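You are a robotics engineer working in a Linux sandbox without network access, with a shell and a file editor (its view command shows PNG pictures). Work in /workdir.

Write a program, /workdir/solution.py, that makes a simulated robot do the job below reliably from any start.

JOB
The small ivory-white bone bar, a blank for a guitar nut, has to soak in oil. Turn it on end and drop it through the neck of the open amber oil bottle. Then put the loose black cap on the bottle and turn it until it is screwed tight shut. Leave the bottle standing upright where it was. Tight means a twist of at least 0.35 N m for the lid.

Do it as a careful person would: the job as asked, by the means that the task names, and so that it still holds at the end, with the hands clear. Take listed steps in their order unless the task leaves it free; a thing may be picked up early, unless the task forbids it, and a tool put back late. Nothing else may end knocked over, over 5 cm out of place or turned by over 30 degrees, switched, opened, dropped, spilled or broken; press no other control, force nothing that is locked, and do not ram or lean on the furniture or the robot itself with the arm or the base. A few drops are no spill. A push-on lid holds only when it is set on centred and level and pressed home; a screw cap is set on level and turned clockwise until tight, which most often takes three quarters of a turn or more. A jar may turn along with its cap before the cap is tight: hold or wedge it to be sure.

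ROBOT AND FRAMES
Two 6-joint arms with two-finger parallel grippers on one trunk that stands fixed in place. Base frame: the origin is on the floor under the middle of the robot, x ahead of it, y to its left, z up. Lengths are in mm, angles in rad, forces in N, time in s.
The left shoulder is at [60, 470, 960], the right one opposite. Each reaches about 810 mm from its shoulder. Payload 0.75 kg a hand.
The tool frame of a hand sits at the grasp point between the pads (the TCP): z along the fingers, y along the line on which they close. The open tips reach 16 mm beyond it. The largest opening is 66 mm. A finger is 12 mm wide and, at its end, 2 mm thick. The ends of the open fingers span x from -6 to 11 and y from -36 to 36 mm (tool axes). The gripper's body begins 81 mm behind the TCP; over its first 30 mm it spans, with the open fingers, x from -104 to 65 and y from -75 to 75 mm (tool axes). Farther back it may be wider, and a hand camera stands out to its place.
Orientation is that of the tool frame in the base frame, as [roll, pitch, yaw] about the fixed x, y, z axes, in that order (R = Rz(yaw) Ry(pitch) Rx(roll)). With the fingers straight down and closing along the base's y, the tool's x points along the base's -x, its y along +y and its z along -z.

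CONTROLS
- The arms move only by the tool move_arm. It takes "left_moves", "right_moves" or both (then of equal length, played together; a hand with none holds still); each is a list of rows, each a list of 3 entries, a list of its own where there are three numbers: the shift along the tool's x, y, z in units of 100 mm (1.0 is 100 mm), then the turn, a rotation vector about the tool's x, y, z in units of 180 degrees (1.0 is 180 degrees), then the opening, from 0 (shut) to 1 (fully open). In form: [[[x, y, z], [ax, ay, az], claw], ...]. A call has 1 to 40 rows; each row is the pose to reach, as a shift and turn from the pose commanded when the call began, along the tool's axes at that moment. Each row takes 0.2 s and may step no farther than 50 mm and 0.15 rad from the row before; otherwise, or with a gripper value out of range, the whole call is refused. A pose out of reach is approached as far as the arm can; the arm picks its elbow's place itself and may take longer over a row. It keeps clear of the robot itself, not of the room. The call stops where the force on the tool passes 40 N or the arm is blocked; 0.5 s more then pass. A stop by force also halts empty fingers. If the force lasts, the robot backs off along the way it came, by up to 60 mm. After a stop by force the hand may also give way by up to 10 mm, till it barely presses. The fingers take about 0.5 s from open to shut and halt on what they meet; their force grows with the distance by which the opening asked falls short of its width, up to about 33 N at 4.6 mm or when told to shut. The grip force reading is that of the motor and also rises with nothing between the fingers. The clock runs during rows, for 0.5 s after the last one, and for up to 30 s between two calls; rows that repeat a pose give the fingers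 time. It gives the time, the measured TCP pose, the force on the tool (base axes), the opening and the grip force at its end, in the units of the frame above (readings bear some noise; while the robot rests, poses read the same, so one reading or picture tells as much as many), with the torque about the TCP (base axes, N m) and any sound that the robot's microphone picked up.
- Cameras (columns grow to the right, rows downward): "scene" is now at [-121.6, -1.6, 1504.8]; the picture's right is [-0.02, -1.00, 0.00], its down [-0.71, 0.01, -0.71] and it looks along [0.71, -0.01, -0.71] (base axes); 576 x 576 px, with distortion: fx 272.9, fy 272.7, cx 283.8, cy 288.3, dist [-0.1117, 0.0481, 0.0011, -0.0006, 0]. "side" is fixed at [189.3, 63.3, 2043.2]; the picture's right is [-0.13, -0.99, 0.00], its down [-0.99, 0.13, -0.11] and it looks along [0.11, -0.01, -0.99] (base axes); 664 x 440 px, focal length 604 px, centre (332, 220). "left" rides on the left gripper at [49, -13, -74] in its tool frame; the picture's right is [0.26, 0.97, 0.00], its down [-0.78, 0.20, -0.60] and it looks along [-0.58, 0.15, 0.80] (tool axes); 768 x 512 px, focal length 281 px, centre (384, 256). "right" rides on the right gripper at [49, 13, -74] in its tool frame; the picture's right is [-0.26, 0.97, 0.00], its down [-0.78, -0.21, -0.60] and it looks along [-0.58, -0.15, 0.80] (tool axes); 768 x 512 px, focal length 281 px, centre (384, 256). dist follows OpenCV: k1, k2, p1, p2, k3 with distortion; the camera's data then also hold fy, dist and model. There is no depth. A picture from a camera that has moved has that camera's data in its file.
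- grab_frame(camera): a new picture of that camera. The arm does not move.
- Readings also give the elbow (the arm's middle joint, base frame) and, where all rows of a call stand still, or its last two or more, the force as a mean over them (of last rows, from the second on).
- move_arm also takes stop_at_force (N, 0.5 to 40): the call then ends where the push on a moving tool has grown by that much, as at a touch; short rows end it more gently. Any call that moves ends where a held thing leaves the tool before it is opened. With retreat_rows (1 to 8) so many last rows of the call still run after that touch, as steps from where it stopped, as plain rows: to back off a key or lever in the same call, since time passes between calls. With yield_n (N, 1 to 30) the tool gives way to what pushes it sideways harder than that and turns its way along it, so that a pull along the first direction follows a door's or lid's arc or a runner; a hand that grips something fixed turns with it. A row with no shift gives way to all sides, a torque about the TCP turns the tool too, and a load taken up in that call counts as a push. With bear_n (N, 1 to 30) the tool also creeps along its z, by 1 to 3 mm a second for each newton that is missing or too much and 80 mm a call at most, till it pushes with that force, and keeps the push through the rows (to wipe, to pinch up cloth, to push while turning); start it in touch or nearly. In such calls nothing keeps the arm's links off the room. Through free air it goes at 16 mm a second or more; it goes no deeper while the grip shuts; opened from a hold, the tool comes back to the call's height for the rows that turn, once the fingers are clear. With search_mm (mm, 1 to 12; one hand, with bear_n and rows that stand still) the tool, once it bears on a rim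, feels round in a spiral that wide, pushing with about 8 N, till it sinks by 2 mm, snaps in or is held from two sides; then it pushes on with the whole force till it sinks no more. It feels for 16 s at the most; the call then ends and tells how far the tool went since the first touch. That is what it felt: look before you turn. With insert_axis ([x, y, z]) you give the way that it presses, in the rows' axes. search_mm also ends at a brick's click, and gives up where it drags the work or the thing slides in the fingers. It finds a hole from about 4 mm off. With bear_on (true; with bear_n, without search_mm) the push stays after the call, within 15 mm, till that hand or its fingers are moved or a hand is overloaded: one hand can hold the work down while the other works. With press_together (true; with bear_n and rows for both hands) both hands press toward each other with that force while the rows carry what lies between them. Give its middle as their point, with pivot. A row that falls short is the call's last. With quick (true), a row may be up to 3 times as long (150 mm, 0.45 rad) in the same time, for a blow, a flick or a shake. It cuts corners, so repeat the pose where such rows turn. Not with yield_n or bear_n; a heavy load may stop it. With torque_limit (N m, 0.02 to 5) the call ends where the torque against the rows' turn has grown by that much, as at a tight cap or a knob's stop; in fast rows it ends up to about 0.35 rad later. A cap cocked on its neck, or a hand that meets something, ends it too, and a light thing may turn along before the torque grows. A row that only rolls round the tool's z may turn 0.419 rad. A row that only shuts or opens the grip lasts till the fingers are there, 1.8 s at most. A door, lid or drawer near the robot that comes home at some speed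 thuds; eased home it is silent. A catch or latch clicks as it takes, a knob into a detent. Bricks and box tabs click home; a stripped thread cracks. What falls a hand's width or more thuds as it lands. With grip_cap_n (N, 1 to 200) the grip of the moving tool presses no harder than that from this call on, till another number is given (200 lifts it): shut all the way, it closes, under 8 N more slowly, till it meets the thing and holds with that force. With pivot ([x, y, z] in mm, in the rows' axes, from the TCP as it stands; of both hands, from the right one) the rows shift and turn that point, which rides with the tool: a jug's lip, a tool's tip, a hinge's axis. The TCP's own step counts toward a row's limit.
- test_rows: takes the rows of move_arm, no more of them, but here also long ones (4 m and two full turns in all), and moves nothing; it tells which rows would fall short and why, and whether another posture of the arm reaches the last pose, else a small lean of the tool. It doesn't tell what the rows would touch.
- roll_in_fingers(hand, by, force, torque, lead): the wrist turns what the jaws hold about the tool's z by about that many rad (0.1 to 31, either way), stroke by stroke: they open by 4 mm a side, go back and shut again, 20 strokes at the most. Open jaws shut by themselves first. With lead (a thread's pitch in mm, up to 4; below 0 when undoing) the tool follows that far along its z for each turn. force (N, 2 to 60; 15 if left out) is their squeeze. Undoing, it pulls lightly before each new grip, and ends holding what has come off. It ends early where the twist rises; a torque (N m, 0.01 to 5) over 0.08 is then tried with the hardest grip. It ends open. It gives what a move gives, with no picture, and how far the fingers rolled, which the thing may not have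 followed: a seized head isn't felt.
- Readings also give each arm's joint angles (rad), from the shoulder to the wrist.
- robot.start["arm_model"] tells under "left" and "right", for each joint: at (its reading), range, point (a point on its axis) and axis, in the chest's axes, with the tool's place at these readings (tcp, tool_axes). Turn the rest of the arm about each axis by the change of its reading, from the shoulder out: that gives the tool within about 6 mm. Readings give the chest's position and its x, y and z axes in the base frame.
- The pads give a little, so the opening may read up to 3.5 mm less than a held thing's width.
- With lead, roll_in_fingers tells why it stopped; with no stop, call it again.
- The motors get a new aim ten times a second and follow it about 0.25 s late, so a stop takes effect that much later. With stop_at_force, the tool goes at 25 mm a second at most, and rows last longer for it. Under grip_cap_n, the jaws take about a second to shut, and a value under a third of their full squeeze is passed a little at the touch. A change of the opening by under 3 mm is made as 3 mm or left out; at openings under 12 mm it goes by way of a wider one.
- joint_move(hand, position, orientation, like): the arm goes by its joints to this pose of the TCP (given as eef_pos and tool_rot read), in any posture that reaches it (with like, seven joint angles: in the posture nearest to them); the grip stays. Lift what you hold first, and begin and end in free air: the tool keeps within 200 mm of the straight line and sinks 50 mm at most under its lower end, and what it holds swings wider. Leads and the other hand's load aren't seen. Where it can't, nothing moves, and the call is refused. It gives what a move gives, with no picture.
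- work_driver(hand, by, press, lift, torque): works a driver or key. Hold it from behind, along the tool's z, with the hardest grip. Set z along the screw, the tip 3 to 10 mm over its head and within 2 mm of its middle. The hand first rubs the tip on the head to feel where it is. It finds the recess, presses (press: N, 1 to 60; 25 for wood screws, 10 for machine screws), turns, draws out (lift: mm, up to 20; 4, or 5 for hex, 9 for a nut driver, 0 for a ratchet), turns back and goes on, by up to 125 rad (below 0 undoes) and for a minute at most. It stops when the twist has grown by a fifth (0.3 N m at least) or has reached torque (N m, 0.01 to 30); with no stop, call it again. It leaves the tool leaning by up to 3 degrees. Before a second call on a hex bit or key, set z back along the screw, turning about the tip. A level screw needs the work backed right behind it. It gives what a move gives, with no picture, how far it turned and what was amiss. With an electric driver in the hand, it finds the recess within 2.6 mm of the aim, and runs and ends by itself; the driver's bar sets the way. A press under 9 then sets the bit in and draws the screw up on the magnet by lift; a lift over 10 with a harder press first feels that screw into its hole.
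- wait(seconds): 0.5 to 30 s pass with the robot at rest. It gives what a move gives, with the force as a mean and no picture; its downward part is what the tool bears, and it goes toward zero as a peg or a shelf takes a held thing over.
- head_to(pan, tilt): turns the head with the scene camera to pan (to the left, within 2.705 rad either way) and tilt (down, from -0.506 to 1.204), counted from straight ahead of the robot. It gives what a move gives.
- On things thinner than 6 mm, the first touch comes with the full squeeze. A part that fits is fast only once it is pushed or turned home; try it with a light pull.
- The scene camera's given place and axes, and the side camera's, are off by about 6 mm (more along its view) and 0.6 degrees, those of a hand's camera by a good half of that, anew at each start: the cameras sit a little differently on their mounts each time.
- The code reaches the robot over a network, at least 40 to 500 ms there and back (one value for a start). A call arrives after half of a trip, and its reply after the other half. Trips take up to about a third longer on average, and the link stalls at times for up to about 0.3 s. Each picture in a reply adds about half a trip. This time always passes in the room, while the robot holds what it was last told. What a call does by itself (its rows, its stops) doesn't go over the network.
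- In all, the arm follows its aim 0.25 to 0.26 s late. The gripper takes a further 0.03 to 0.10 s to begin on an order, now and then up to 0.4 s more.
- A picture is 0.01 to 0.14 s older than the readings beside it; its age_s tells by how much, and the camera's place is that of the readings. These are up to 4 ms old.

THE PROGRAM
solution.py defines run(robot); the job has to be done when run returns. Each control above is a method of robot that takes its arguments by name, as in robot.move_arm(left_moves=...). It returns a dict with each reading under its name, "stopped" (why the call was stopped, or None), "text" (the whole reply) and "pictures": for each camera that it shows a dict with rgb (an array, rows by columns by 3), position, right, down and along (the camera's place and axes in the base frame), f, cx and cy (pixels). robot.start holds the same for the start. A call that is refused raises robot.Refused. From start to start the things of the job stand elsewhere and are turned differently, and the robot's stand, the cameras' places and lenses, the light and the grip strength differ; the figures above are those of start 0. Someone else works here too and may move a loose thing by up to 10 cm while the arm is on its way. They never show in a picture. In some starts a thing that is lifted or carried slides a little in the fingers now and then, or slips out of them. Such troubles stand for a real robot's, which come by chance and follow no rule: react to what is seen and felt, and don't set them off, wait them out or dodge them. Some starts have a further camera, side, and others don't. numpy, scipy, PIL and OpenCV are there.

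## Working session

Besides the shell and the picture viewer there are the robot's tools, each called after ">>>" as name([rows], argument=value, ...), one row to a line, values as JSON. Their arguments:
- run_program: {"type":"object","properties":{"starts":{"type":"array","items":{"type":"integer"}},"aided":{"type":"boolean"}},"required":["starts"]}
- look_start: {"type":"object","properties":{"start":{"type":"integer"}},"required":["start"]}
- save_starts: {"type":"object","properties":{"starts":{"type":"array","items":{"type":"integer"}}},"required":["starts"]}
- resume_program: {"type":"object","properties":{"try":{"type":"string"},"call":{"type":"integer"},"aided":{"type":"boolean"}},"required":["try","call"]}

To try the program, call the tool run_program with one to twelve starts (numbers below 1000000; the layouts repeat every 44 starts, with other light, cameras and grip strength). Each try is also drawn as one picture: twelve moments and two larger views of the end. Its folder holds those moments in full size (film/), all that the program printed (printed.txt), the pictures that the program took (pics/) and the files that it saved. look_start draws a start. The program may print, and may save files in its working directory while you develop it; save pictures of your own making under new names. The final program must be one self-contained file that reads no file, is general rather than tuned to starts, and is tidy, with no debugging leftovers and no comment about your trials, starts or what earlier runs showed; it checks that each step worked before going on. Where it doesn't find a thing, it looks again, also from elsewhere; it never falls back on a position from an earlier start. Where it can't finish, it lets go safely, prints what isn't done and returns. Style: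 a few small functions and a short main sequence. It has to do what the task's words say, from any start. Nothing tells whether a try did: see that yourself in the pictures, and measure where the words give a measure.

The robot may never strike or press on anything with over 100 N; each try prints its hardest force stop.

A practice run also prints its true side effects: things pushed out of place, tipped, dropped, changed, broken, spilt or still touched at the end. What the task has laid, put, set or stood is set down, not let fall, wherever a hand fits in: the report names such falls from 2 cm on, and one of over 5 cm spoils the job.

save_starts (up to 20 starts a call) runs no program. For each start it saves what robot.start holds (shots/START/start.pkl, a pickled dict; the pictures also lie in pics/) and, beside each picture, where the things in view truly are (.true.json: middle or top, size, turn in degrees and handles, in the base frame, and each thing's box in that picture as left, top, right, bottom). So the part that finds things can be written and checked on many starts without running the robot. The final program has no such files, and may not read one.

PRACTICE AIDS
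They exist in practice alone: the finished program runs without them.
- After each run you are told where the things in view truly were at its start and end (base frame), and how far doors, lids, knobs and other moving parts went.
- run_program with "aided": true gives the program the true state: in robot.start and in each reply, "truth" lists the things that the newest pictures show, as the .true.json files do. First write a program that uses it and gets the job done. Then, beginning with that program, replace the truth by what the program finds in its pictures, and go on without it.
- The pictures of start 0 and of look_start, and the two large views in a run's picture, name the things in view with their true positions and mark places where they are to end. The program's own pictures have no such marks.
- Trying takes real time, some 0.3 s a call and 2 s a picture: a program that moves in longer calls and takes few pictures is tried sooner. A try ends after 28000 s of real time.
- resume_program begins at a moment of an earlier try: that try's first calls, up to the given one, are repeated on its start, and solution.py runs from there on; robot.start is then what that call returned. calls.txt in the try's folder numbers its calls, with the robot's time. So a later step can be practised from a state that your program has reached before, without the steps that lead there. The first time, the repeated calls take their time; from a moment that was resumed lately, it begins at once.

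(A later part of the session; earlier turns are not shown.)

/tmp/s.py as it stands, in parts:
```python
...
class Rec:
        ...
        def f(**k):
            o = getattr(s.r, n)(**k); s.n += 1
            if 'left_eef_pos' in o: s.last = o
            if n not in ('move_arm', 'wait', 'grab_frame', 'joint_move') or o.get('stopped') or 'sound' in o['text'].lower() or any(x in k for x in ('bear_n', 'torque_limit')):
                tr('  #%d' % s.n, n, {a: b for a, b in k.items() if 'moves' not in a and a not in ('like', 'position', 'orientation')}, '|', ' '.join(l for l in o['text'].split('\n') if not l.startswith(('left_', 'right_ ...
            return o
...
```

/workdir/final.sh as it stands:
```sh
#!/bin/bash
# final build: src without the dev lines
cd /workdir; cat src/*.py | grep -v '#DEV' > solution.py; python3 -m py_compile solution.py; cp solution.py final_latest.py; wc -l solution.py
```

```bash
cd /workdir; ls runs | tail -15; cat dev/shim.py; cat dev/show.py; cat x3.py; cat last.sh
```

```text
030_start17
030_start19
030_start21
030_start22
031_start22
032_start0
032_start10
032_start13
032_start14
032_start21
032_start22
032_start24
032_start25
032_start5
032_start7


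# ---- dev shim
import copy, pickle, os, time, traceback
np.set_printoptions(precision=1, suppress=True, linewidth=220)
START = int(os.getcwd().split('start')[-1]); TR = open('trace.txt', 'w'); VIEWS = []; FITS = []
def tr(*a): print(*a, file=TR, flush=True)
class Rec:
    def __init__(s, robot): s.r = robot; s.start = robot.start; s.Refused = robot.Refused; s.n = 0; s.last = robot.start
    def __getattr__(s, n):
        def f(**k):
            o = getattr(s.r, n)(**k); s.n += 1
            if 'left_eef_pos' in o: s.last = o
            if n == 'grab_frame' and o.get('truth'):
                t = o['truth']; t = t['things'] if isinstance(t, dict) else t
                tr('   truth #%d' % s.n, *['%s %s y%s t%s' % (x['name'].split()[-1], x['centre'], x.get('yaw'), x.get('tilt')) for x in t if x['name'] in ('lid', 'bone nut blank', 'fretboard oil bottle')])
            if n not in ('move_arm', 'wait', 'grab_frame', 'joint_move') or o.get('stopped') or 'sound' in o['text'].lower() or any(x in k for x in ('bear_n', 'torque_limit')):
                tr('  #%d' % s.n, n, {a: b for a, b in k.items() if 'moves' not in a and a not in ('like', 'position', 'orientation')}, '|', ' '.join(l for l in o['text'].split('\n') if not l.startswith(('left_', 'right_', 'chest', 'head', 'time_s')))[:500])
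            return o
        return f
def _wrap(cls, name, fmt):
    old = getattr(cls, name)
    def new(s, *a, **k):
        n0 = s.robot.n
        try: return old(s, *a, **k)
        finally: tr('#%d(%d) %.0fs' % (s.robot.n, s.robot.n - n0, s.robot.last['time_s']), s.name[0], name, fmt(s, *a, **k))
    setattr(cls, name, new)
def _F(s): return 'F%s' % np.array(s.robot.last[s.name + '_wrist_force']).round()
_wrap(Arm, 'glide', lambda s, T, *a, **k: '%s err %s %.1fdeg wd%.0f %s' % (T[:3, 3], s.pose[:3, 3] - T[:3, 3], norm(rotvec(inv(T) @ s.pose)) / DEG, s.stretch(T), _F(s)))
_wrap(Arm, 'grip', lambda s, o, **k: '%s -> %s %sN' % (o, s.width, s.robot.last[s.name + '_gripper_force']))
_wrap(Arm, 'travel', lambda s, q: '%s q%s err %s' % (s.pose[:3, 3].round(), q, s.pose[:3, 3] - s.true_pose(q)[:3, 3]))
_send = Arm.send; SENDS = []
def _sd(s, commands, openings, **k):
    q = s.q
    try: return _send(s, commands, openings, **k)
    finally: SENDS.append((s.robot.n, s.name, q, np.array(commands), s.q, s.width))
Arm.send = _sd
_look = Arm.look
def _l(s):
    v = _look(s); v.n = s.robot.n; v.tool = s.pose; w = copy.copy(v); w.colour = w.level = w.pale = None; VIEWS.append(w); return v
Arm.look = _l
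_settle = settle
def settle(views, parts, pose, freedoms):
    P, sc = _settle(views, parts, pose, freedoms)
    if freedoms is not IN_FINGERS:
        tr('   settle', [v.n for v in views] if len(views) < 3 else 'all', 'parts', len(parts), len(parts[0][0]), P[:3, 3], 'moved', P[:3, 3] - pose[:3, 3], '%.1fdeg' % (norm(rotvec(inv(pose) @ P)) / DEG), 'score %.2f' % sc)
    if len(views) < 12:
        FITS.append(([v.n for v in views], parts, pose, P, freedoms, sc))
    return P, sc
_survey = Cell.survey
def _s(s):
    f = '/workdir/cache/%d.pkl' % START
    if CACHE and os.path.exists(f):
        xs, clear, s.bench, poses = pickle.load(open(f, 'rb'))
        for a, x, c in zip(s.arms, xs, clear): a.set_errors(x); a.clear = c
        next(s.swings)
        for t, p in zip(s.things, poses): t.pose = p
    else:
        _survey(s); tr('cal med %.2f' % calibrate.med)
        pickle.dump((calibrate.x.reshape(2, -1), [a.clear for a in s.arms], s.bench, [t.pose for t in s.things]), open(f, 'wb'))
    for t in s.things: tr(t.name, None if t.pose is None else t.pose[:3, 3])
    s.n_survey = len(VIEWS); global CELL; CELL = s
Cell.survey = _s
_run = run
def run(robot):
    t0 = time.time()
    try: _run(Rec(robot))
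    finally:
        tr('real %.0f' % (time.time() - t0))
        for v in VIEWS: v.update()
        out = [dict(n=v.n, name=v.arm.name, rgb=v.rgb.astype(np.uint8), T=v.T, K=v.K, tool=v.tool, q=v.q, read=v.read) for v in VIEWS]
        pickle.dump(dict(views=out, fits=FITS, sends=SENDS, clear={v.arm.name: v.arm.clear for v in VIEWS}), open('views.pkl', 'wb'))
"""show.py run cols size n[:z]... : views with fits (blue start, red fit); n:z crops round the fits/tool"""
from off import *
import cv2,glob
g=load_src('a','b','c','d'); globals().update({k:v for k,v in g.items() if k[0]!='_'})
class V:
    project=View.project
    def __init__(s,d,clear=None):
        s.__dict__.update(d); s.eye=s.T[:3,3]; s.colour=np.log(cv2.GaussianBlur(s.rgb.astype(np.float32),(0,0),.6)+20); s.level=s.colour[...,1:].mean(2)
        s.arm=type('A',(),dict(clear=clear[s.name] if clear else None,name=s.name))
def load(run):
    d=sorted(glob.glob(f'/workdir/runs/*{run}'))[-1]; D=pickle.load(open(d+'/views.pkl','rb'))
    return {v['n']:V(v,D['clear']) for v in D['views']},D['fits']
if __name__=='__main__':
    views,fits=load(sys.argv[1]); size=int(sys.argv[3]); ims=[]; c=None
    for a in sys.argv[4:]:
        n,*z=a.split(':'); v=views[int(n)]; big=cv2.resize(v.rgb,None,fx=4,fy=4,interpolation=cv2.INTER_CUBIC)
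        for ns,parts,P0,P1,F,sc in fits:
            if v.n in ns:
                c=apply(P1,parts[-1][0].mean(0))
                for P,col in ((P0,(0,80,255)),(P1,(255,0,0))):
                    for pts,_ in parts:
                        for u in (v.project(outline(v,apply(P,pts))[0][::2])+.5)*4-.5: cv2.circle(big,tuple(np.clip(u,-1e4,1e4).round().astype(int).tolist()),1 if z else 3,col,-1)
        if z:
            if len(z)>1: c=np.array(eval(z[1]),float) if z[1]!='t' else apply(v.tool,12*Z)
            u=(v.project(c)+.5)*4; k=float(z[0])*281*4/((c-v.eye)@v.T[:3,2])*2/size
            im=cv2.warpAffine(big,np.array([[k,0,u[0]-k*size/2],[0,k,u[1]-k*size/2]]),(size,size),flags=cv2.WARP_INVERSE_MAP|cv2.INTER_LINEAR)
        else:
            im=np.zeros((size,size,3),np.uint8); im[:size*2//3]=cv2.resize(big,(size,size*2//3),interpolation=cv2.INTER_AREA)
        cv2.putText(im,f'{v.n}{v.name[0]}',(2,14),0,.5,(0,255,0)); ims.append(im)
    sheet(ims,int(sys.argv[2]),'/workdir/pics/m.png')


# dev: drop the held thing once on the way
import os
_DROP = {10: ('bar', 0.5), 14: ('bar', 1), 21: ('bar', 0.1), 13: ('cap', 0.5), 22: ('cap', 1)}.get(int(os.getcwd().split('start')[-1]))
_lon = lower_onto_neck
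def lower_onto_neck(cell, thing, arm, foot, eyes):
    global _DROP
    if _DROP and _DROP[0] == thing.name:
        part, _DROP = _DROP[1], None
        turn = turn_over_mouth(arm, foot, cell.bottle)[1]
        q = arm.joints_for(shifted(over_mouth(cell.bottle, turn, 25), 12 * X) @ inv(foot))
        arm.travel(arm.raised(arm.q + part * (q - arm.q), HIGH) if part < 1 else q)
        arm.grip(50); arm.look(); arm.grip(0); tr('DROPPED')
    return _lon(cell, thing, arm, foot, eyes)
#!/bin/bash
d=$(ls -d /workdir/runs/* | tail -1); [ -n "$2" ] && d=$(ls -d /workdir/runs/*_start$2 | tail -1); tail -n ${1:-40} $d/trace.txt | cut -c1-${W:-220}
```

```bash
cd /workdir && ./final.sh && grep -n "DEV\|tr(" solution.py
```

```text
1014 solution.py
426:            reply = getattr(self.robot, control)(**arguments)
```

>>> run_program(starts=[26,27,30,31,32,33,34,35,36,37], aided=false)

```text
start 26: the program ran to its end; ended at 737 s after 358 calls; force stops 0; side effects: none; picture: runs/033_start26/film.png
truly, at the start (base frame, mm): bone nut blank middle [300.0, -31.0, 904.0], turned -179.0 degrees; fretboard oil bottle middle [490.0, -25.0, 964.0], turned 52.0 degrees; mahogany offcut middle [310.0, 438.0, 933.0], turned -135.0 degrees; loose ebony fretboard middle [481.0, 552.0, 912.0], turned -177.0 degrees; inner handscrew handle middle [495.0, 407.0, 927.0], turned to -0.0 degrees (shut 0.0, open 360.0); blue pencil middle [446.0, 357.0, 906.0], turned -162.0 degrees; spiral notepad middle [491.0, 465.0, 905.0], turned -156.0 degrees; green bench mat middle [466.0, 567.0, 901.0], turned -90.0 degrees; guitar neck middle [344.0, 736.0, 976.0], turned 18.0 degrees; wooden handscrew clamp middle [533.0, 364.0, 925.0], turned -153.0 degrees;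 small glue bottle middle [492.0, 594.0, 911.0], turned -178.0 degrees; blue masking tape roll middle [551.0, 322.0, 971.0], turned -90.0 degrees; fret spacing card middle [399.0, 248.0, 902.0], turned -152.0 degrees; handscrew jaw middle [569.0, 326.0, 925.0], turned to -0.0 degrees (shut -12.0, open 38.0); black eraser middle [583.0, 604.0, 914.0], turned -84.0 degrees; try square middle [586.0, 558.0, 911.0], turned -73.0 degrees
truly, at the end (base frame, mm): bone nut blank middle [493.0, -19.0, 918.0], turned -152.0 degrees; fretboard oil bottle middle [493.0, -19.0, 964.0], turned 28.0 degrees; mahogany offcut middle [310.0, 438.0, 933.0], turned -135.0 degrees; loose ebony fretboard middle [481.0, 552.0, 912.0], turned -177.0 degrees; inner handscrew handle middle [495.0, 407.0, 927.0], turned to -0.0 degrees (shut 0.0, open 360.0); blue pencil middle [446.0, 357.0, 906.0], turned -162.0 degrees; spiral notepad middle [491.0, 465.0, 905.0], turned -156.0 degrees; green bench mat middle [466.0, 567.0, 901.0], turned -90.0 degrees; guitar neck middle [344.0, 736.0, 976.0], turned 18.0 degrees; wooden handscrew clamp middle [533.0, 364.0, 925.0], turned -153.0 degrees; small glue bottle middle [492.0, 594.0, 911.0], turned -178.0 degrees; blue masking tape roll middle [551.0, 322.0, 971.0], turned -90.0 degrees; fret spacing card middle [399.0, 248.0, 902.0], turned -152.0 degrees; handscrew jaw middle [569.0, 326.0, 925.0], turned to -0.0 degrees (shut -12.0, open 38.0); black eraser middle [583.0, 604.0, 914.0], turned -84.0 degrees; try square middle [586.0, 558.0, 911.0], turned -73.0 degrees
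truly, parts that move: inner handscrew handle turns from 0 (shut) to 360 (open) degrees: -0 at the start, -0 to -0 on the way, -0 at the end; handscrew jaw turns from -12 (shut) to 38 (open) degrees: -0 at the start, -0 to -0 on the way, -0 at the end; outer handscrew handle turns from 0 (shut) to 360 (open) degrees: -0 at the start, -0 to -0 on the way, -0 at the end; blue bar clamp pad slides from 0 (shut) to 25 (open) mm: -0 at the start, -0 to -0 on the way, -0 at the end; blue bar clamp jaw slides from 0 (shut) to 420 (open) mm: 0 at the start, 0 to 0 on the way, 0 at the end; blue bar clamp handle turns from 0 (shut) to 360 (open) degrees: -0 at the start, -0 to -0 on the way, -0 at the end
Could not drop the bar into the bottle: the bar is no longer where it was.
Done.

start 27: the program ran to its end; ended at 795 s after 452 calls; force stops 0; side effects: none; picture: runs/033_start27/film.png
truly, at the start (base frame, mm): bone nut blank middle [641.0, 193.0, 904.0], turned -47.0 degrees; fretboard oil bottle middle [518.0, 82.0, 964.0], turned 173.0 degrees; mahogany offcut middle [310.0, 588.0, 933.0], turned -135.0 degrees; fret spacing card middle [399.0, 398.0, 902.0], turned -152.0 degrees; blue pencil middle [446.0, 507.0, 906.0], turned -162.0 degrees; blue masking tape roll middle [551.0, 472.0, 971.0], turned -90.0 degrees; inner handscrew handle middle [495.0, 557.0, 927.0], turned to -0.0 degrees (shut 0.0, open 360.0); wooden handscrew clamp middle [533.0, 514.0, 925.0], turned -153.0 degrees; spiral notepad middle [491.0, 615.0, 905.0], turned -156.0 degrees; handscrew jaw middle [569.0, 476.0, 925.0], turned to -0.0 degrees (shut -12.0, open 38.0); outer handscrew handle middle [577.0, 395.0, 926.0], turned to -0.0 degrees (shut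 0.0, open 360.0); loose ebony fretboard middle [481.0, 702.0, 912.0], turned -177.0 degrees; green bench mat middle [466.0, 717.0, 901.0], turned -90.0 degrees; small glue bottle middle [492.0, 744.0, 911.0], turned -178.0 degrees
truly, at the end (base frame, mm): bone nut blank middle [519.0, 71.0, 917.0], turned -118.0 degrees; fretboard oil bottle middle [520.0, 71.0, 964.0], turned 167.0 degrees; mahogany offcut middle [310.0, 588.0, 933.0], turned -135.0 degrees; fret spacing card middle [399.0, 398.0, 902.0], turned -152.0 degrees; blue pencil middle [446.0, 507.0, 906.0], turned -162.0 degrees; inner handscrew handle middle [495.0, 557.0, 927.0], turned to -0.0 degrees (shut 0.0, open 360.0); blue masking tape roll middle [551.0, 472.0, 971.0], turned -90.0 degrees; wooden handscrew clamp middle [533.0, 514.0, 925.0], turned -153.0 degrees; spiral notepad middle [491.0, 615.0, 905.0], turned -156.0 degrees; handscrew jaw middle [569.0, 476.0, 925.0], turned to -0.0 degrees (shut -12.0, open 38.0); outer handscrew handle middle [577.0, 395.0, 926.0], turned to -0.0 degrees (shut 0.0, open 360.0); loose ebony fretboard middle [481.0, 702.0, 912.0], turned -177.0 degrees; green bench mat middle [466.0, 717.0, 901.0], turned -90.0 degrees; small glue bottle middle [492.0, 744.0, 911.0], turned -178.0 degrees
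truly, parts that move: inner handscrew handle turns from 0 (shut) to 360 (open) degrees: -0 at the start, -0 to -0 on the way, -0 at the end; handscrew jaw turns from -12 (shut) to 38 (open) degrees: -0 at the start, -0 to -0 on the way, -0 at the end; outer handscrew handle turns from 0 (shut) to 360 (open) degrees: -0 at the start, -0 to -0 on the way, -0 at the end; blue bar clamp pad slides from 0 (shut) to 25 (open) mm: -0 at the start, -0 to -0 on the way, -0 at the end; blue bar clamp jaw slides from 0 (shut) to 420 (open) mm: 0 at the start, 0 to 0 on the way, 0 at the end; blue bar clamp handle turns from 0 (shut) to 360 (open) degrees: -0 at the start, -0 to -0 on the way, -0 at the end
Could not put the cap on: the cap keeps meeting the bottle's rim.
Done.

start 30: the program ran to its end; ended at 533 s after 281 calls; force stops 0; side effects: none; picture: runs/033_start30/film.png
truly, at the start (base frame, mm): bone nut blank middle [317.0, 197.0, 904.0], turned 163.0 degrees; fretboard oil bottle middle [302.0, 78.0, 964.0], turned -114.0 degrees; mahogany offcut middle [310.0, 538.0, 933.0], turned -135.0 degrees; blue pencil middle [446.0, 457.0, 906.0], turned -162.0 degrees; fret spacing card middle [399.0, 348.0, 902.0], turned -152.0 degrees; inner handscrew handle middle [495.0, 507.0, 927.0], turned to -0.0 degrees (shut 0.0, open 360.0); blue masking tape roll middle [551.0, 422.0, 971.0], turned -90.0 degrees; wooden handscrew clamp middle [533.0, 464.0, 925.0], turned -153.0 degrees; spiral notepad middle [491.0, 565.0, 905.0], turned -156.0 degrees; loose ebony fretboard middle [481.0, 652.0, 912.0], turned -177.0 degrees; handscrew jaw middle [569.0, 426.0, 925.0], turned to -0.0 degrees (shut -12.0, open 38.0); green bench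 mat middle [466.0, 667.0, 901.0], turned -90.0 degrees; outer handscrew handle middle [577.0, 345.0, 926.0], turned to -0.0 degrees (shut 0.0, open 360.0); small glue bottle middle [492.0, 694.0, 911.0], turned -178.0 degrees; guitar neck middle [344.0, 836.0, 976.0], turned 18.0 degrees; black eraser middle [583.0, 704.0, 914.0], turned -84.0 degrees
truly, at the end (base frame, mm): bone nut blank middle [303.0, 77.0, 926.0], turned 89.0 degrees; fretboard oil bottle middle [305.0, 74.0, 964.0], turned -116.0 degrees; mahogany offcut middle [310.0, 538.0, 933.0], turned -135.0 degrees; blue pencil middle [446.0, 457.0, 906.0], turned -162.0 degrees; fret spacing card middle [399.0, 348.0, 902.0], turned -152.0 degrees; inner handscrew handle middle [495.0, 507.0, 927.0], turned to -0.0 degrees (shut 0.0, open 360.0); blue masking tape roll middle [551.0, 422.0, 971.0], turned -90.0 degrees; wooden handscrew clamp middle [533.0, 464.0, 925.0], turned -153.0 degrees; spiral notepad middle [491.0, 565.0, 905.0], turned -156.0 degrees; loose ebony fretboard middle [481.0, 652.0, 912.0], turned -177.0 degrees; handscrew jaw middle [569.0, 426.0, 925.0], turned to -0.0 degrees (shut -12.0, open 38.0); green bench mat middle [466.0, 667.0, 901.0], turned -90.0 degrees; outer handscrew handle middle [577.0, 345.0, 926.0], turned to -0.0 degrees (shut 0.0, open 360.0); small glue bottle middle [492.0, 694.0, 911.0], turned -178.0 degrees; lid middle [305.0, 74.0, 1024.0], turned -5.0 degrees; guitar neck middle [344.0, 836.0, 976.0], turned 18.0 degrees
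truly, parts that move: inner handscrew handle turns from 0 (shut) to 360 (open) degrees: -0 at the start, -0 to -0 on the way, -0 at the end; handscrew jaw turns from -12 (shut) to 38 (open) degrees: -0 at the start, -0 to -0 on the way, -0 at the end; outer handscrew handle turns from 0 (shut) to 360 (open) degrees: -0 at the start, -0 to -0 on the way, -0 at the end; blue bar clamp pad slides from 0 (shut) to 25 (open) mm: -0 at the start, -0 to -0 on the way, -0 at the end; blue bar clamp jaw slides from 0 (shut) to 420 (open) mm: 0 at the start, 0 to 0 on the way, 0 at the end; blue bar clamp handle turns from 0 (shut) to 360 (open) degrees: -0 at the start, -0 to -0 on the way, -0 at the end; grey bar clamp handle turns from 0 (shut) to 360 (open) degrees: 0 at the start, 0 to 0 on the way, 0 at the end
Done.

start 31: the program ran to its end; ended at 609 s after 289 calls; force stops 0; side effects: none; picture: runs/033_start31/film.png
truly, at the start (base frame, mm): bone nut blank middle [445.0, 125.0, 904.0], turned 101.0 degrees; fretboard oil bottle middle [359.0, -17.0, 964.0], turned 2.0 degrees; mahogany offcut middle [310.0, 488.0, 933.0], turned -135.0 degrees; blue pencil middle [446.0, 407.0, 906.0], turned -162.0 degrees; inner handscrew handle middle [495.0, 457.0, 927.0], turned to -0.0 degrees (shut 0.0, open 360.0); spiral notepad middle [491.0, 515.0, 905.0], turned -156.0 degrees; fret spacing card middle [399.0, 298.0, 902.0], turned -152.0 degrees; loose ebony fretboard middle [481.0, 602.0, 912.0], turned -177.0 degrees; blue masking tape roll middle [551.0, 372.0, 971.0], turned -90.0 degrees; wooden handscrew clamp middle [533.0, 414.0, 925.0], turned -153.0 degrees; green bench mat middle [466.0, 617.0, 901.0], turned -90.0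 degrees; small glue bottle middle [492.0, 644.0, 911.0], turned -178.0 degrees; handscrew jaw middle [569.0, 376.0, 925.0], turned to -0.0 degrees (shut -12.0, open 38.0); guitar neck middle [344.0, 786.0, 976.0], turned 18.0 degrees; outer handscrew handle middle [577.0, 295.0, 926.0], turned to -0.0 degrees (shut 0.0, open 360.0); black eraser middle [583.0, 654.0, 914.0], turned -84.0 degrees
truly, at the end (base frame, mm): bone nut blank middle [362.0, -16.0, 926.0], turned 32.0 degrees; fretboard oil bottle middle [362.0, -19.0, 964.0], turned 5.0 degrees; mahogany offcut middle [310.0, 488.0, 933.0], turned -135.0 degrees; blue pencil middle [446.0, 407.0, 906.0], turned -162.0 degrees; inner handscrew handle middle [495.0, 457.0, 927.0], turned to -0.0 degrees (shut 0.0, open 360.0); spiral notepad middle [491.0, 515.0, 905.0], turned -156.0 degrees; fret spacing card middle [399.0, 298.0, 902.0], turned -152.0 degrees; loose ebony fretboard middle [481.0, 602.0, 912.0], turned -177.0 degrees; blue masking tape roll middle [551.0, 372.0, 971.0], turned -90.0 degrees; wooden handscrew clamp middle [533.0, 414.0, 925.0], turned -153.0 degrees; green bench mat middle [466.0, 617.0, 901.0], turned -90.0 degrees; small glue bottle middle [492.0, 644.0, 911.0], turned -178.0 degrees; handscrew jaw middle [569.0, 376.0, 925.0], turned to -0.0 degrees (shut -12.0, open 38.0); guitar neck middle [344.0, 786.0, 976.0], turned 18.0 degrees; outer handscrew handle middle [577.0, 295.0, 926.0], turned to -0.0 degrees (shut 0.0, open 360.0); black eraser middle [583.0, 654.0, 914.0], turned -84.0 degrees
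truly, parts that move: inner handscrew handle turns from 0 (shut) to 360 (open) degrees: -0 at the start, -0 to -0 on the way, -0 at the end; handscrew jaw turns from -12 (shut) to 38 (open) degrees: -0 at the start, -0 to -0 on the way, -0 at the end; outer handscrew handle turns from 0 (shut) to 360 (open) degrees: -0 at the start, -0 to -0 on the way, -0 at the end; blue bar clamp pad slides from 0 (shut) to 25 (open) mm: -0 at the start, -0 to -0 on the way, -0 at the end; blue bar clamp jaw slides from 0 (shut) to 420 (open) mm: 0 at the start, 0 to 0 on the way, 0 at the end; blue bar clamp handle turns from 0 (shut) to 360 (open) degrees: -0 at the start, -0 to -0 on the way, -0 at the end; grey bar clamp handle turns from 0 (shut) to 360 (open) degrees: 0 at the start, 0 to 0 on the way, 0 at the end; grey bar clamp jaw slides from 0 (shut) to 420 (open) mm: 0 at the start, 0 to 0 on the way, 0 at the end
Done.

start 32: the program ran to its end; ended at 627 s after 287 calls; force stops 0; side effects: none; picture: runs/033_start32/film.png
truly, at the start (base frame, mm): bone nut blank middle [442.0, 121.0, 904.0], turned 104.0 degrees; fretboard oil bottle middle [525.0, 143.0, 964.0], turned 73.0 degrees; fret spacing card middle [449.0, 348.0, 902.0], turned -152.0 degrees; mahogany offcut middle [360.0, 538.0, 933.0], turned -135.0 degrees
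truly, at the end (base frame, mm): bone nut blank middle [527.0, 152.0, 926.0], turned 101.0 degrees; fretboard oil bottle middle [529.0, 141.0, 964.0], turned 86.0 degrees; mahogany offcut middle [360.0, 538.0, 933.0], turned -135.0 degrees; fret spacing card middle [449.0, 348.0, 902.0], turned -152.0 degrees; blue pencil middle [496.0, 457.0, 906.0], turned -162.0 degrees; inner handscrew handle middle [545.0, 507.0, 927.0], turned to -0.0 degrees (shut 0.0, open 360.0); blue masking tape roll middle [601.0, 422.0, 971.0], turned -90.0 degrees; spiral notepad middle [541.0, 565.0, 905.0], turned -156.0 degrees; wooden handscrew clamp middle [583.0, 464.0, 925.0], turned -153.0 degrees; loose ebony fretboard middle [531.0, 652.0, 912.0], turned -177.0 degrees; green bench mat middle [516.0, 667.0, 901.0], turned -90.0 degrees; handscrew jaw middle [619.0, 426.0, 925.0], turned to -0.0 degrees (shut -12.0, open 38.0); outer handscrew handle middle [627.0, 345.0, 926.0], turned to -0.0 degrees (shut 0.0, open 360.0); small glue bottle middle [542.0, 694.0, 911.0], turned -178.0 degrees; lid middle [529.0, 141.0, 1024.0], turned 34.0 degrees; guitar neck middle [394.0, 836.0, 976.0], turned 18.0 degrees
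truly, parts that move: outer handscrew handle turns from 0 (shut) to 360 (open) degrees: -0 at the start, -0 to -0 on the way, -0 at the end; blue bar clamp pad slides from 0 (shut) to 25 (open) mm: -0 at the start, -0 to -0 on the way, -0 at the end; handscrew jaw turns from -12 (shut) to 38 (open) degrees: -0 at the start, -0 to -0 on the way, -0 at the end; blue bar clamp jaw slides from 0 (shut) to 420 (open) mm: 0 at the start, 0 to 0 on the way, 0 at the end; inner handscrew handle turns from 0 (shut) to 360 (open) degrees: -0 at the start, -0 to -0 on the way, -0 at the end; blue bar clamp handle turns from 0 (shut) to 360 (open) degrees: -0 at the start, -0 to -0 on the way, -0 at the end; grey bar clamp pad slides from 0 (shut) to 25 (open) mm: 0 at the start, 0 to 0 on the way, 0 at the end; grey bar clamp handle turns from 0 (shut) to 360 (open) degrees: 0 at the start, 0 to 0 on the way, 0 at the end
Done.

start 33: the program ran to its end; ended at 561 s after 299 calls; force stops 0; side effects: none; picture: runs/033_start33/film.png
truly, at the start (base frame, mm): bone nut blank middle [426.0, 157.0, 904.0], turned -35.0 degrees; fretboard oil bottle middle [400.0, -102.0, 964.0], turned 112.0 degrees; mahogany offcut middle [360.0, 488.0, 933.0], turned -135.0 degrees; blue pencil middle [496.0, 407.0, 906.0], turned -162.0 degrees; inner handscrew handle middle [545.0, 457.0, 927.0], turned to -0.0 degrees (shut 0.0, open 360.0); fret spacing card middle [449.0, 298.0, 902.0], turned -152.0 degrees; spiral notepad middle [541.0, 515.0, 905.0], turned -156.0 degrees; loose ebony fretboard middle [531.0, 602.0, 912.0], turned -177.0 degrees; green bench mat middle [516.0, 617.0, 901.0], turned -90.0 degrees; wooden handscrew clamp middle [583.0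, 414.0, 925.0], turned -153.0 degrees; blue masking tape roll middle [601.0, 372.0, 971.0], turned -90.0 degrees; guitar neck middle [394.0, 786.0, 976.0], turned 18.0 degrees; small glue bottle middle [542.0, 644.0, 911.0], turned -178.0 degrees; handscrew jaw middle [619.0, 376.0, 925.0], turned to -0.0 degrees (shut -12.0, open 38.0); outer handscrew handle middle [627.0, 295.0, 926.0], turned to -0.0 degrees (shut 0.0, open 360.0)
truly, at the end (base frame, mm): bone nut blank middle [397.0, -111.0, 925.0], turned 38.0 degrees; fretboard oil bottle middle [404.0, -107.0, 964.0], turned 103.0 degrees; mahogany offcut middle [360.0, 488.0, 933.0], turned -135.0 degrees; blue pencil middle [496.0, 407.0, 906.0], turned -162.0 degrees; inner handscrew handle middle [545.0, 457.0, 927.0], turned to -0.0 degrees (shut 0.0, open 360.0); fret spacing card middle [449.0, 298.0, 902.0], turned -152.0 degrees; spiral notepad middle [541.0, 515.0, 905.0], turned -156.0 degrees; loose ebony fretboard middle [531.0, 602.0, 912.0], turned -177.0 degrees; green bench mat middle [516.0, 617.0, 901.0], turned -90.0 degrees; wooden handscrew clamp middle [583.0, 414.0, 925.0], turned -153.0 degrees; blue masking tape roll middle [601.0, 372.0, 971.0], turned -90.0 degrees; guitar neck middle [394.0, 786.0, 976.0], turned 18.0 degrees; small glue bottle middle [542.0, 644.0, 911.0], turned -178.0 degrees; lid middle [404.0, -107.0, 1024.0], turned -21.0 degrees; handscrew jaw middle [619.0, 376.0, 925.0], turned to -0.0 degrees (shut -12.0, open 38.0); outer handscrew handle middle [627.0, 295.0, 926.0], turned to -0.0 degrees (shut 0.0, open 360.0)
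truly, parts that move: inner handscrew handle turns from 0 (shut) to 360 (open) degrees: -0 at the start, -0 to -0 on the way, -0 at the end; handscrew jaw turns from -12 (shut) to 38 (open) degrees: -0 at the start, -0 to -0 on the way, -0 at the end; outer handscrew handle turns from 0 (shut) to 360 (open) degrees: -0 at the start, -0 to -0 on the way, -0 at the end; blue bar clamp pad slides from 0 (shut) to 25 (open) mm: -0 at the start, -0 to -0 on the way, -0 at the end; blue bar clamp jaw slides from 0 (shut) to 420 (open) mm: 0 at the start, 0 to 0 on the way, 0 at the end; blue bar clamp handle turns from 0 (shut) to 360 (open) degrees: -0 at the start, -0 to -0 on the way, -0 at the end; grey bar clamp handle turns from 0 (shut) to 360 (open) degrees: 0 at the start, 0 to 0 on the way, 0 at the end; grey bar clamp jaw slides from 0 (shut) to 420 (open) mm: 0 at the start, 0 to 0 on the way, 0 at the end
Done.

start 34: the program ran to its end; ended at 659 s after 342 calls; force stops 0; side effects: none; picture: runs/033_start34/film.png
truly, at the start (base frame, mm): bone nut blank middle [316.0, 197.0, 904.0], turned -19.0 degrees; fretboard oil bottle middle [486.0, 96.0, 964.0], turned 83.0 degrees; mahogany offcut middle [310.0, 538.0, 933.0], turned -135.0 degrees; blue pencil middle [446.0, 457.0, 906.0], turned -162.0 degrees; fret spacing card middle [399.0, 348.0, 902.0], turned -152.0 degrees; inner handscrew handle middle [495.0, 507.0, 927.0], turned to -0.0 degrees (shut 0.0, open 360.0); blue masking tape roll middle [551.0, 422.0, 971.0], turned -90.0 degrees; wooden handscrew clamp middle [533.0, 464.0, 925.0], turned -153.0 degrees; spiral notepad middle [491.0, 565.0, 905.0], turned -156.0 degrees; loose ebony fretboard middle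 [481.0, 652.0, 912.0], turned -177.0 degrees; handscrew jaw middle [569.0, 426.0, 925.0], turned to -0.0 degrees (shut -12.0, open 38.0); green bench mat middle [466.0, 667.0, 901.0], turned -90.0 degrees; outer handscrew handle middle [577.0, 345.0, 926.0], turned to -0.0 degrees (shut 0.0, open 360.0); small glue bottle middle [492.0, 694.0, 911.0], turned -178.0 degrees; guitar neck middle [344.0, 836.0, 976.0], turned 18.0 degrees; black eraser middle [583.0, 704.0, 914.0], turned -84.0 degrees
truly, at the end (base frame, mm): bone nut blank middle [475.0, 88.0, 926.0], turned 91.0 degrees; fretboard oil bottle middle [485.0, 94.0, 964.0], turned 82.0 degrees; mahogany offcut middle [310.0, 538.0, 933.0], turned -135.0 degrees; blue pencil middle [446.0, 457.0, 906.0], turned -162.0 degrees; fret spacing card middle [399.0, 348.0, 902.0], turned -152.0 degrees; inner handscrew handle middle [495.0, 507.0, 927.0], turned to -0.0 degrees (shut 0.0, open 360.0); blue masking tape roll middle [551.0, 422.0, 971.0], turned -90.0 degrees; wooden handscrew clamp middle [533.0, 464.0, 925.0], turned -153.0 degrees; spiral notepad middle [491.0, 565.0, 905.0], turned -156.0 degrees; loose ebony fretboard middle [481.0, 652.0, 912.0], turned -177.0 degrees; handscrew jaw middle [569.0, 426.0, 925.0], turned to -0.0 degrees (shut -12.0, open 38.0); green bench mat middle [466.0, 667.0, 901.0], turned -90.0 degrees; outer handscrew handle middle [577.0, 345.0, 926.0], turned to -0.0 degrees (shut 0.0, open 360.0); small glue bottle middle [492.0, 694.0, 911.0], turned -178.0 degrees; guitar neck middle [344.0, 836.0, 976.0], turned 18.0 degrees; lid middle [485.0, 94.0, 1024.0], turned 21.0 degrees
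truly, parts that move: inner handscrew handle turns from 0 (shut) to 360 (open) degrees: -0 at the start, -0 to -0 on the way, -0 at the end; handscrew jaw turns from -12 (shut) to 38 (open) degrees: -0 at the start, -0 to -0 on the way, -0 at the end; outer handscrew handle turns from 0 (shut) to 360 (open) degrees: -0 at the start, -0 to -0 on the way, -0 at the end; blue bar clamp pad slides from 0 (shut) to 25 (open) mm: -0 at the start, -0 to -0 on the way, -0 at the end; blue bar clamp jaw slides from 0 (shut) to 420 (open) mm: 0 at the start, 0 to 0 on the way, 0 at the end; blue bar clamp handle turns from 0 (shut) to 360 (open) degrees: -0 at the start, -0 to -0 on the way, -0 at the end; grey bar clamp handle turns from 0 (shut) to 360 (open) degrees: 0 at the start, 0 to 0 on the way, 0 at the end
Could not drop the bar into the bottle: the bar is no longer where it was.
Done.

start 35: the program ran to its end; ended at 567 s after 286 calls; force stops 0; side effects: none; picture: runs/033_start35/film.png
truly, at the start (base frame, mm): bone nut blank middle [294.0, 74.0, 904.0], turned 62.0 degrees; fretboard oil bottle middle [348.0, -167.0, 964.0], turned -84.0 degrees; mahogany offcut middle [310.0, 438.0, 933.0], turned -135.0 degrees; loose ebony fretboard middle [481.0, 552.0, 912.0], turned -177.0 degrees; inner handscrew handle middle [495.0, 407.0, 927.0], turned to -0.0 degrees (shut 0.0, open 360.0); blue pencil middle [446.0, 357.0, 906.0], turned -162.0 degrees; spiral notepad middle [491.0, 465.0, 905.0], turned -156.0 degrees; green bench mat middle [467.0, 567.0, 901.0], turned -90.0 degrees; guitar neck middle [344.0, 736.0, 976.0], turned 18.0 degrees; wooden handscrew clamp middle [533.0, 364.0, 925.0], turned -153.0 degrees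; small glue bottle middle [492.0, 593.0, 911.0], turned -178.0 degrees; blue masking tape roll middle [551.0, 322.0, 971.0], turned -90.0 degrees; fret spacing card middle [399.0, 248.0, 902.0], turned -152.0 degrees; lid middle [460.0, -170.0, 908.0], turned -90.0 degrees; handscrew jaw middle [569.0, 326.0, 925.0], turned to -0.0 degrees (shut -12.0, open 38.0); black eraser middle [583.0, 604.0, 914.0], turned -84.0 degrees
truly, at the end (base frame, mm): bone nut blank middle [341.0, -172.0, 926.0], turned 15.0 degrees; fretboard oil bottle middle [350.0, -171.0, 964.0], turned -89.0 degrees; mahogany offcut middle [310.0, 438.0, 933.0], turned -135.0 degrees; loose ebony fretboard middle [481.0, 552.0, 912.0], turned -177.0 degrees; inner handscrew handle middle [495.0, 407.0, 927.0], turned to -0.0 degrees (shut 0.0, open 360.0); blue pencil middle [446.0, 357.0, 906.0], turned -162.0 degrees; spiral notepad middle [491.0, 465.0, 905.0], turned -156.0 degrees; green bench mat middle [467.0, 567.0, 901.0], turned -90.0 degrees; lid middle [350.0, -171.0, 1024.0], turned -15.0 degrees; guitar neck middle [344.0, 736.0, 976.0], turned 18.0 degrees; wooden handscrew clamp middle [533.0, 364.0, 925.0], turned -153.0 degrees; small glue bottle middle [492.0, 593.0, 911.0], turned -178.0 degrees; blue masking tape roll middle [551.0, 322.0, 971.0], turned -90.0 degrees; fret spacing card middle [399.0, 248.0, 902.0], turned -152.0 degrees; handscrew jaw middle [569.0, 326.0, 925.0], turned to -0.0 degrees (shut -12.0, open 38.0); black eraser middle [583.0, 604.0, 914.0], turned -84.0 degrees
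truly, parts that move: inner handscrew handle turns from 0 (shut) to 360 (open) degrees: -0 at the start, -0 to -0 on the way, -0 at the end; handscrew jaw turns from -12 (shut) to 38 (open) degrees: -0 at the start, -0 to -0 on the way, -0 at the end; outer handscrew handle turns from 0 (shut) to 360 (open) degrees: -0 at the start, -0 to -0 on the way, -0 at the end; blue bar clamp pad slides from 0 (shut) to 25 (open) mm: -0 at the start, -0 to -0 on the way, -0 at the end; blue bar clamp jaw slides from 0 (shut) to 420 (open) mm: 0 at the start, 0 to 0 on the way, 0 at the end; blue bar clamp handle turns from 0 (shut) to 360 (open) degrees: -0 at the start, -0 to -0 on the way, -0 at the end
Done.

start 36: the program ran to its end; ended at 618 s after 318 calls; force stops 0; side effects: none; picture: runs/033_start36/film.png
truly, at the start (base frame, mm): bone nut blank middle [536.0, 132.0, 904.0], turned 179.0 degrees; fretboard oil bottle middle [402.0, 79.0, 964.0], turned -131.0 degrees; mahogany offcut middle [310.0, 488.0, 933.0], turned -135.0 degrees; blue pencil middle [446.0, 407.0, 906.0], turned -162.0 degrees; inner handscrew handle middle [495.0, 457.0, 927.0], turned to -0.0 degrees (shut 0.0, open 360.0); spiral notepad middle [491.0, 515.0, 905.0], turned -156.0 degrees; fret spacing card middle [399.0, 298.0, 902.0], turned -152.0 degrees; loose ebony fretboard middle [481.0, 602.0, 912.0], turned -177.0 degrees; blue masking tape roll middle [551.0, 372.0, 971.0], turned -90.0 degrees; wooden handscrew clamp middle [533.0, 414.0, 925.0], turned -153.0 degrees; green bench mat middle [466.0, 617.0, 901.0], turned -90.0 degrees; small glue bottle middle [492.0, 644.0, 911.0], turned -178.0 degrees; handscrew jaw middle [569.0, 376.0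, 925.0], turned to -0.0 degrees (shut -12.0, open 38.0); guitar neck middle [344.0, 786.0, 976.0], turned 18.0 degrees; outer handscrew handle middle [577.0, 295.0, 926.0], turned to -0.0 degrees (shut 0.0, open 360.0); black eraser middle [583.0, 654.0, 914.0], turned -84.0 degrees
truly, at the end (base frame, mm): bone nut blank middle [401.0, 85.0, 926.0], turned -94.0 degrees; fretboard oil bottle middle [403.0, 84.0, 964.0], turned -124.0 degrees; mahogany offcut middle [310.0, 488.0, 933.0], turned -135.0 degrees; blue pencil middle [446.0, 407.0, 906.0], turned -162.0 degrees; inner handscrew handle middle [495.0, 457.0, 927.0], turned to -0.0 degrees (shut 0.0, open 360.0); spiral notepad middle [491.0, 515.0, 905.0], turned -156.0 degrees; fret spacing card middle [399.0, 298.0, 902.0], turned -152.0 degrees; loose ebony fretboard middle [481.0, 602.0, 912.0], turned -177.0 degrees; blue masking tape roll middle [551.0, 372.0, 971.0], turned -90.0 degrees; wooden handscrew clamp middle [533.0, 414.0, 925.0], turned -153.0 degrees; green bench mat middle [466.0, 617.0, 901.0], turned -90.0 degrees; small glue bottle middle [492.0, 644.0, 911.0], turned -178.0 degrees; handscrew jaw middle [569.0, 376.0, 925.0], turned to -0.0 degrees (shut -12.0, open 38.0); guitar neck middle [344.0, 786.0, 976.0], turned 18.0 degrees; outer handscrew handle middle [577.0, 295.0, 926.0], turned to -0.0 degrees (shut 0.0, open 360.0); black eraser middle [583.0, 654.0, 914.0], turned -84.0 degrees
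truly, parts that move: inner handscrew handle turns from 0 (shut) to 360 (open) degrees: -0 at the start, -0 to -0 on the way, -0 at the end; handscrew jaw turns from -12 (shut) to 38 (open) degrees: -0 at the start, -0 to -0 on the way, -0 at the end; outer handscrew handle turns from 0 (shut) to 360 (open) degrees: -0 at the start, -0 to -0 on the way, -0 at the end; blue bar clamp pad slides from 0 (shut) to 25 (open) mm: -0 at the start, -0 to -0 on the way, -0 at the end; blue bar clamp jaw slides from 0 (shut) to 420 (open) mm: 0 at the start, 0 to 0 on the way, 0 at the end; blue bar clamp handle turns from 0 (shut) to 360 (open) degrees: -0 at the start, -0 to -0 on the way, -0 at the end; grey bar clamp handle turns from 0 (shut) to 360 (open) degrees: 0 at the start, 0 to 0 on the way, 0 at the end; grey bar clamp jaw slides from 0 (shut) to 420 (open) mm: 0 at the start, 0 to 0 on the way, 0 at the end
Done.

start 37: the program ran to its end; ended at 553 s after 282 calls; force stops 0; side effects: none; picture: runs/033_start37/film.png
truly, at the start (base frame, mm): bone nut blank middle [376.0, 258.0, 904.0], turned 22.0 degrees; fretboard oil bottle middle [619.0, 154.0, 964.0], turned -157.0 degrees; fret spacing card middle [399.0, 398.0, 902.0], turned -152.0 degrees; lid middle [460.0, -20.0, 908.0], turned -90.0 degrees
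truly, at the end (base frame, mm): bone nut blank middle [616.0, 156.0, 926.0], turned -117.0 degrees; fretboard oil bottle middle [617.0, 156.0, 964.0], turned -167.0 degrees; mahogany offcut middle [310.0, 588.0, 933.0], turned -135.0 degrees; fret spacing card middle [399.0, 398.0, 902.0], turned -152.0 degrees; blue pencil middle [446.0, 507.0, 906.0], turned -162.0 degrees; blue masking tape roll middle [551.0, 472.0, 971.0], turned -90.0 degrees; inner handscrew handle middle [495.0, 557.0, 927.0], turned to -0.0 degrees (shut 0.0, open 360.0); wooden handscrew clamp middle [533.0, 514.0, 925.0], turned -153.0 degrees; spiral notepad middle [491.0, 615.0, 905.0], turned -156.0 degrees; handscrew jaw middle [569.0, 476.0, 925.0], turned to -0.0 degrees (shut -12.0, open 38.0); outer handscrew handle middle [577.0, 395.0, 926.0], turned to -0.0 degrees (shut 0.0, open 360.0); loose ebony fretboard middle [481.0, 702.0, 912.0], turned -177.0 degrees; green bench mat middle [466.0, 717.0, 901.0], turned -90.0 degrees; small glue bottle middle [492.0, 744.0, 911.0], turned -178.0 degrees
truly, parts that move: outer handscrew handle turns from 0 (shut) to 360 (open) degrees: -0 at the start, -0 to -0 on the way, -0 at the end; blue bar clamp pad slides from 0 (shut) to 25 (open) mm: -0 at the start, -0 to -0 on the way, -0 at the end; blue bar clamp jaw slides from 0 (shut) to 420 (open) mm: 0 at the start, 0 to 0 on the way, 0 at the end; blue bar clamp handle turns from 0 (shut) to 360 (open) degrees: -0 at the start, -0 to -0 on the way, -0 at the end; handscrew jaw turns from -12 (shut) to 38 (open) degrees: -0 at the start, -0 to -0 on the way, -0 at the end; inner handscrew handle turns from 0 (shut) to 360 (open) degrees: -0 at the start, -0 to -0 on the way, -0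 at the end
Done.
```

```bash
cd /workdir; ls runs/033_start26 runs/033_start26/film; ls runs/033_start26/pics | tail -8; cat runs/033_start27/printed.txt | tail; cmp solution.py final_latest.py && echo same
```

```text
runs/033_start26:
calls.txt
film
film.png
pics
printed.txt
solution.py

runs/033_start26/film:
00_0s.png
01_24s.png
02_57s.png
03_81s.png
04_106s.png
05_170s.png
06_227s.png
07_285s.png
08_357s.png
09_471s.png
10_619s.png
11_737s.png
322_left.json
322_left.png
367_right.json
367_right.png
374_right.json
374_right.png
397_right.json
397_right.png
Could not put the cap on: the cap keeps meeting the bottle's rim.
Done.
same
```

View /workdir/runs/033_start26/film.png

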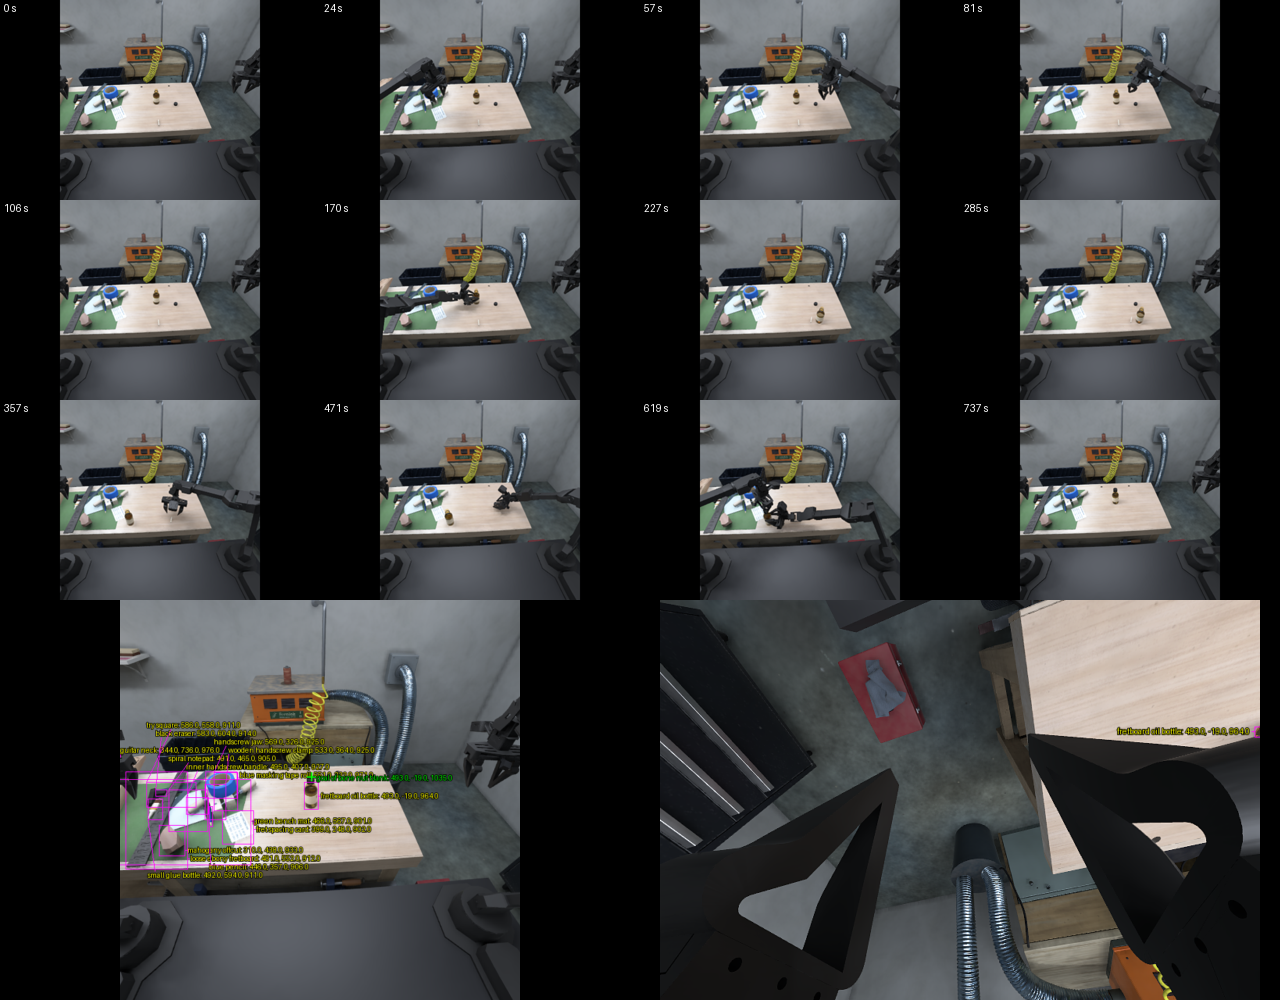

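```bash
cd /workdir && cat > endpics.py <<'EOF'
"""endpics.py RUN: last hand picture of each try, cropped round the dark cap/bottle, and the last film frame"""
import sys,glob,cv2,numpy as np
ims=[]
for d in sorted(glob.glob(f'runs/{sys.argv[1]}_start*'),key=lambda d:int(d.split('start')[-1])):
    p=sorted(glob.glob(d+'/pics/*.png'),key=lambda f:int(f.split('/')[-1].split('_')[0]))[-1]
    im=cv2.imread(p); h,w=im.shape[:2]
    im=im[:, w//2-200:w//2+200]; im=cv2.resize(im,(300,384),interpolation=cv2.INTER_AREA)
    cv2.putText(im,d.split('start')[-1],(4,20),0,.7,(0,255,0),2); ims.append(im)
while len(ims)%5: ims.append(ims[0]*0)
cv2.imwrite('pics/m.png',np.vstack([np.hstack(ims[i:i+5]) for i in range(0,len(ims),5)]))
EOF
python3 endpics.py 033
```

```text
(no output)
```

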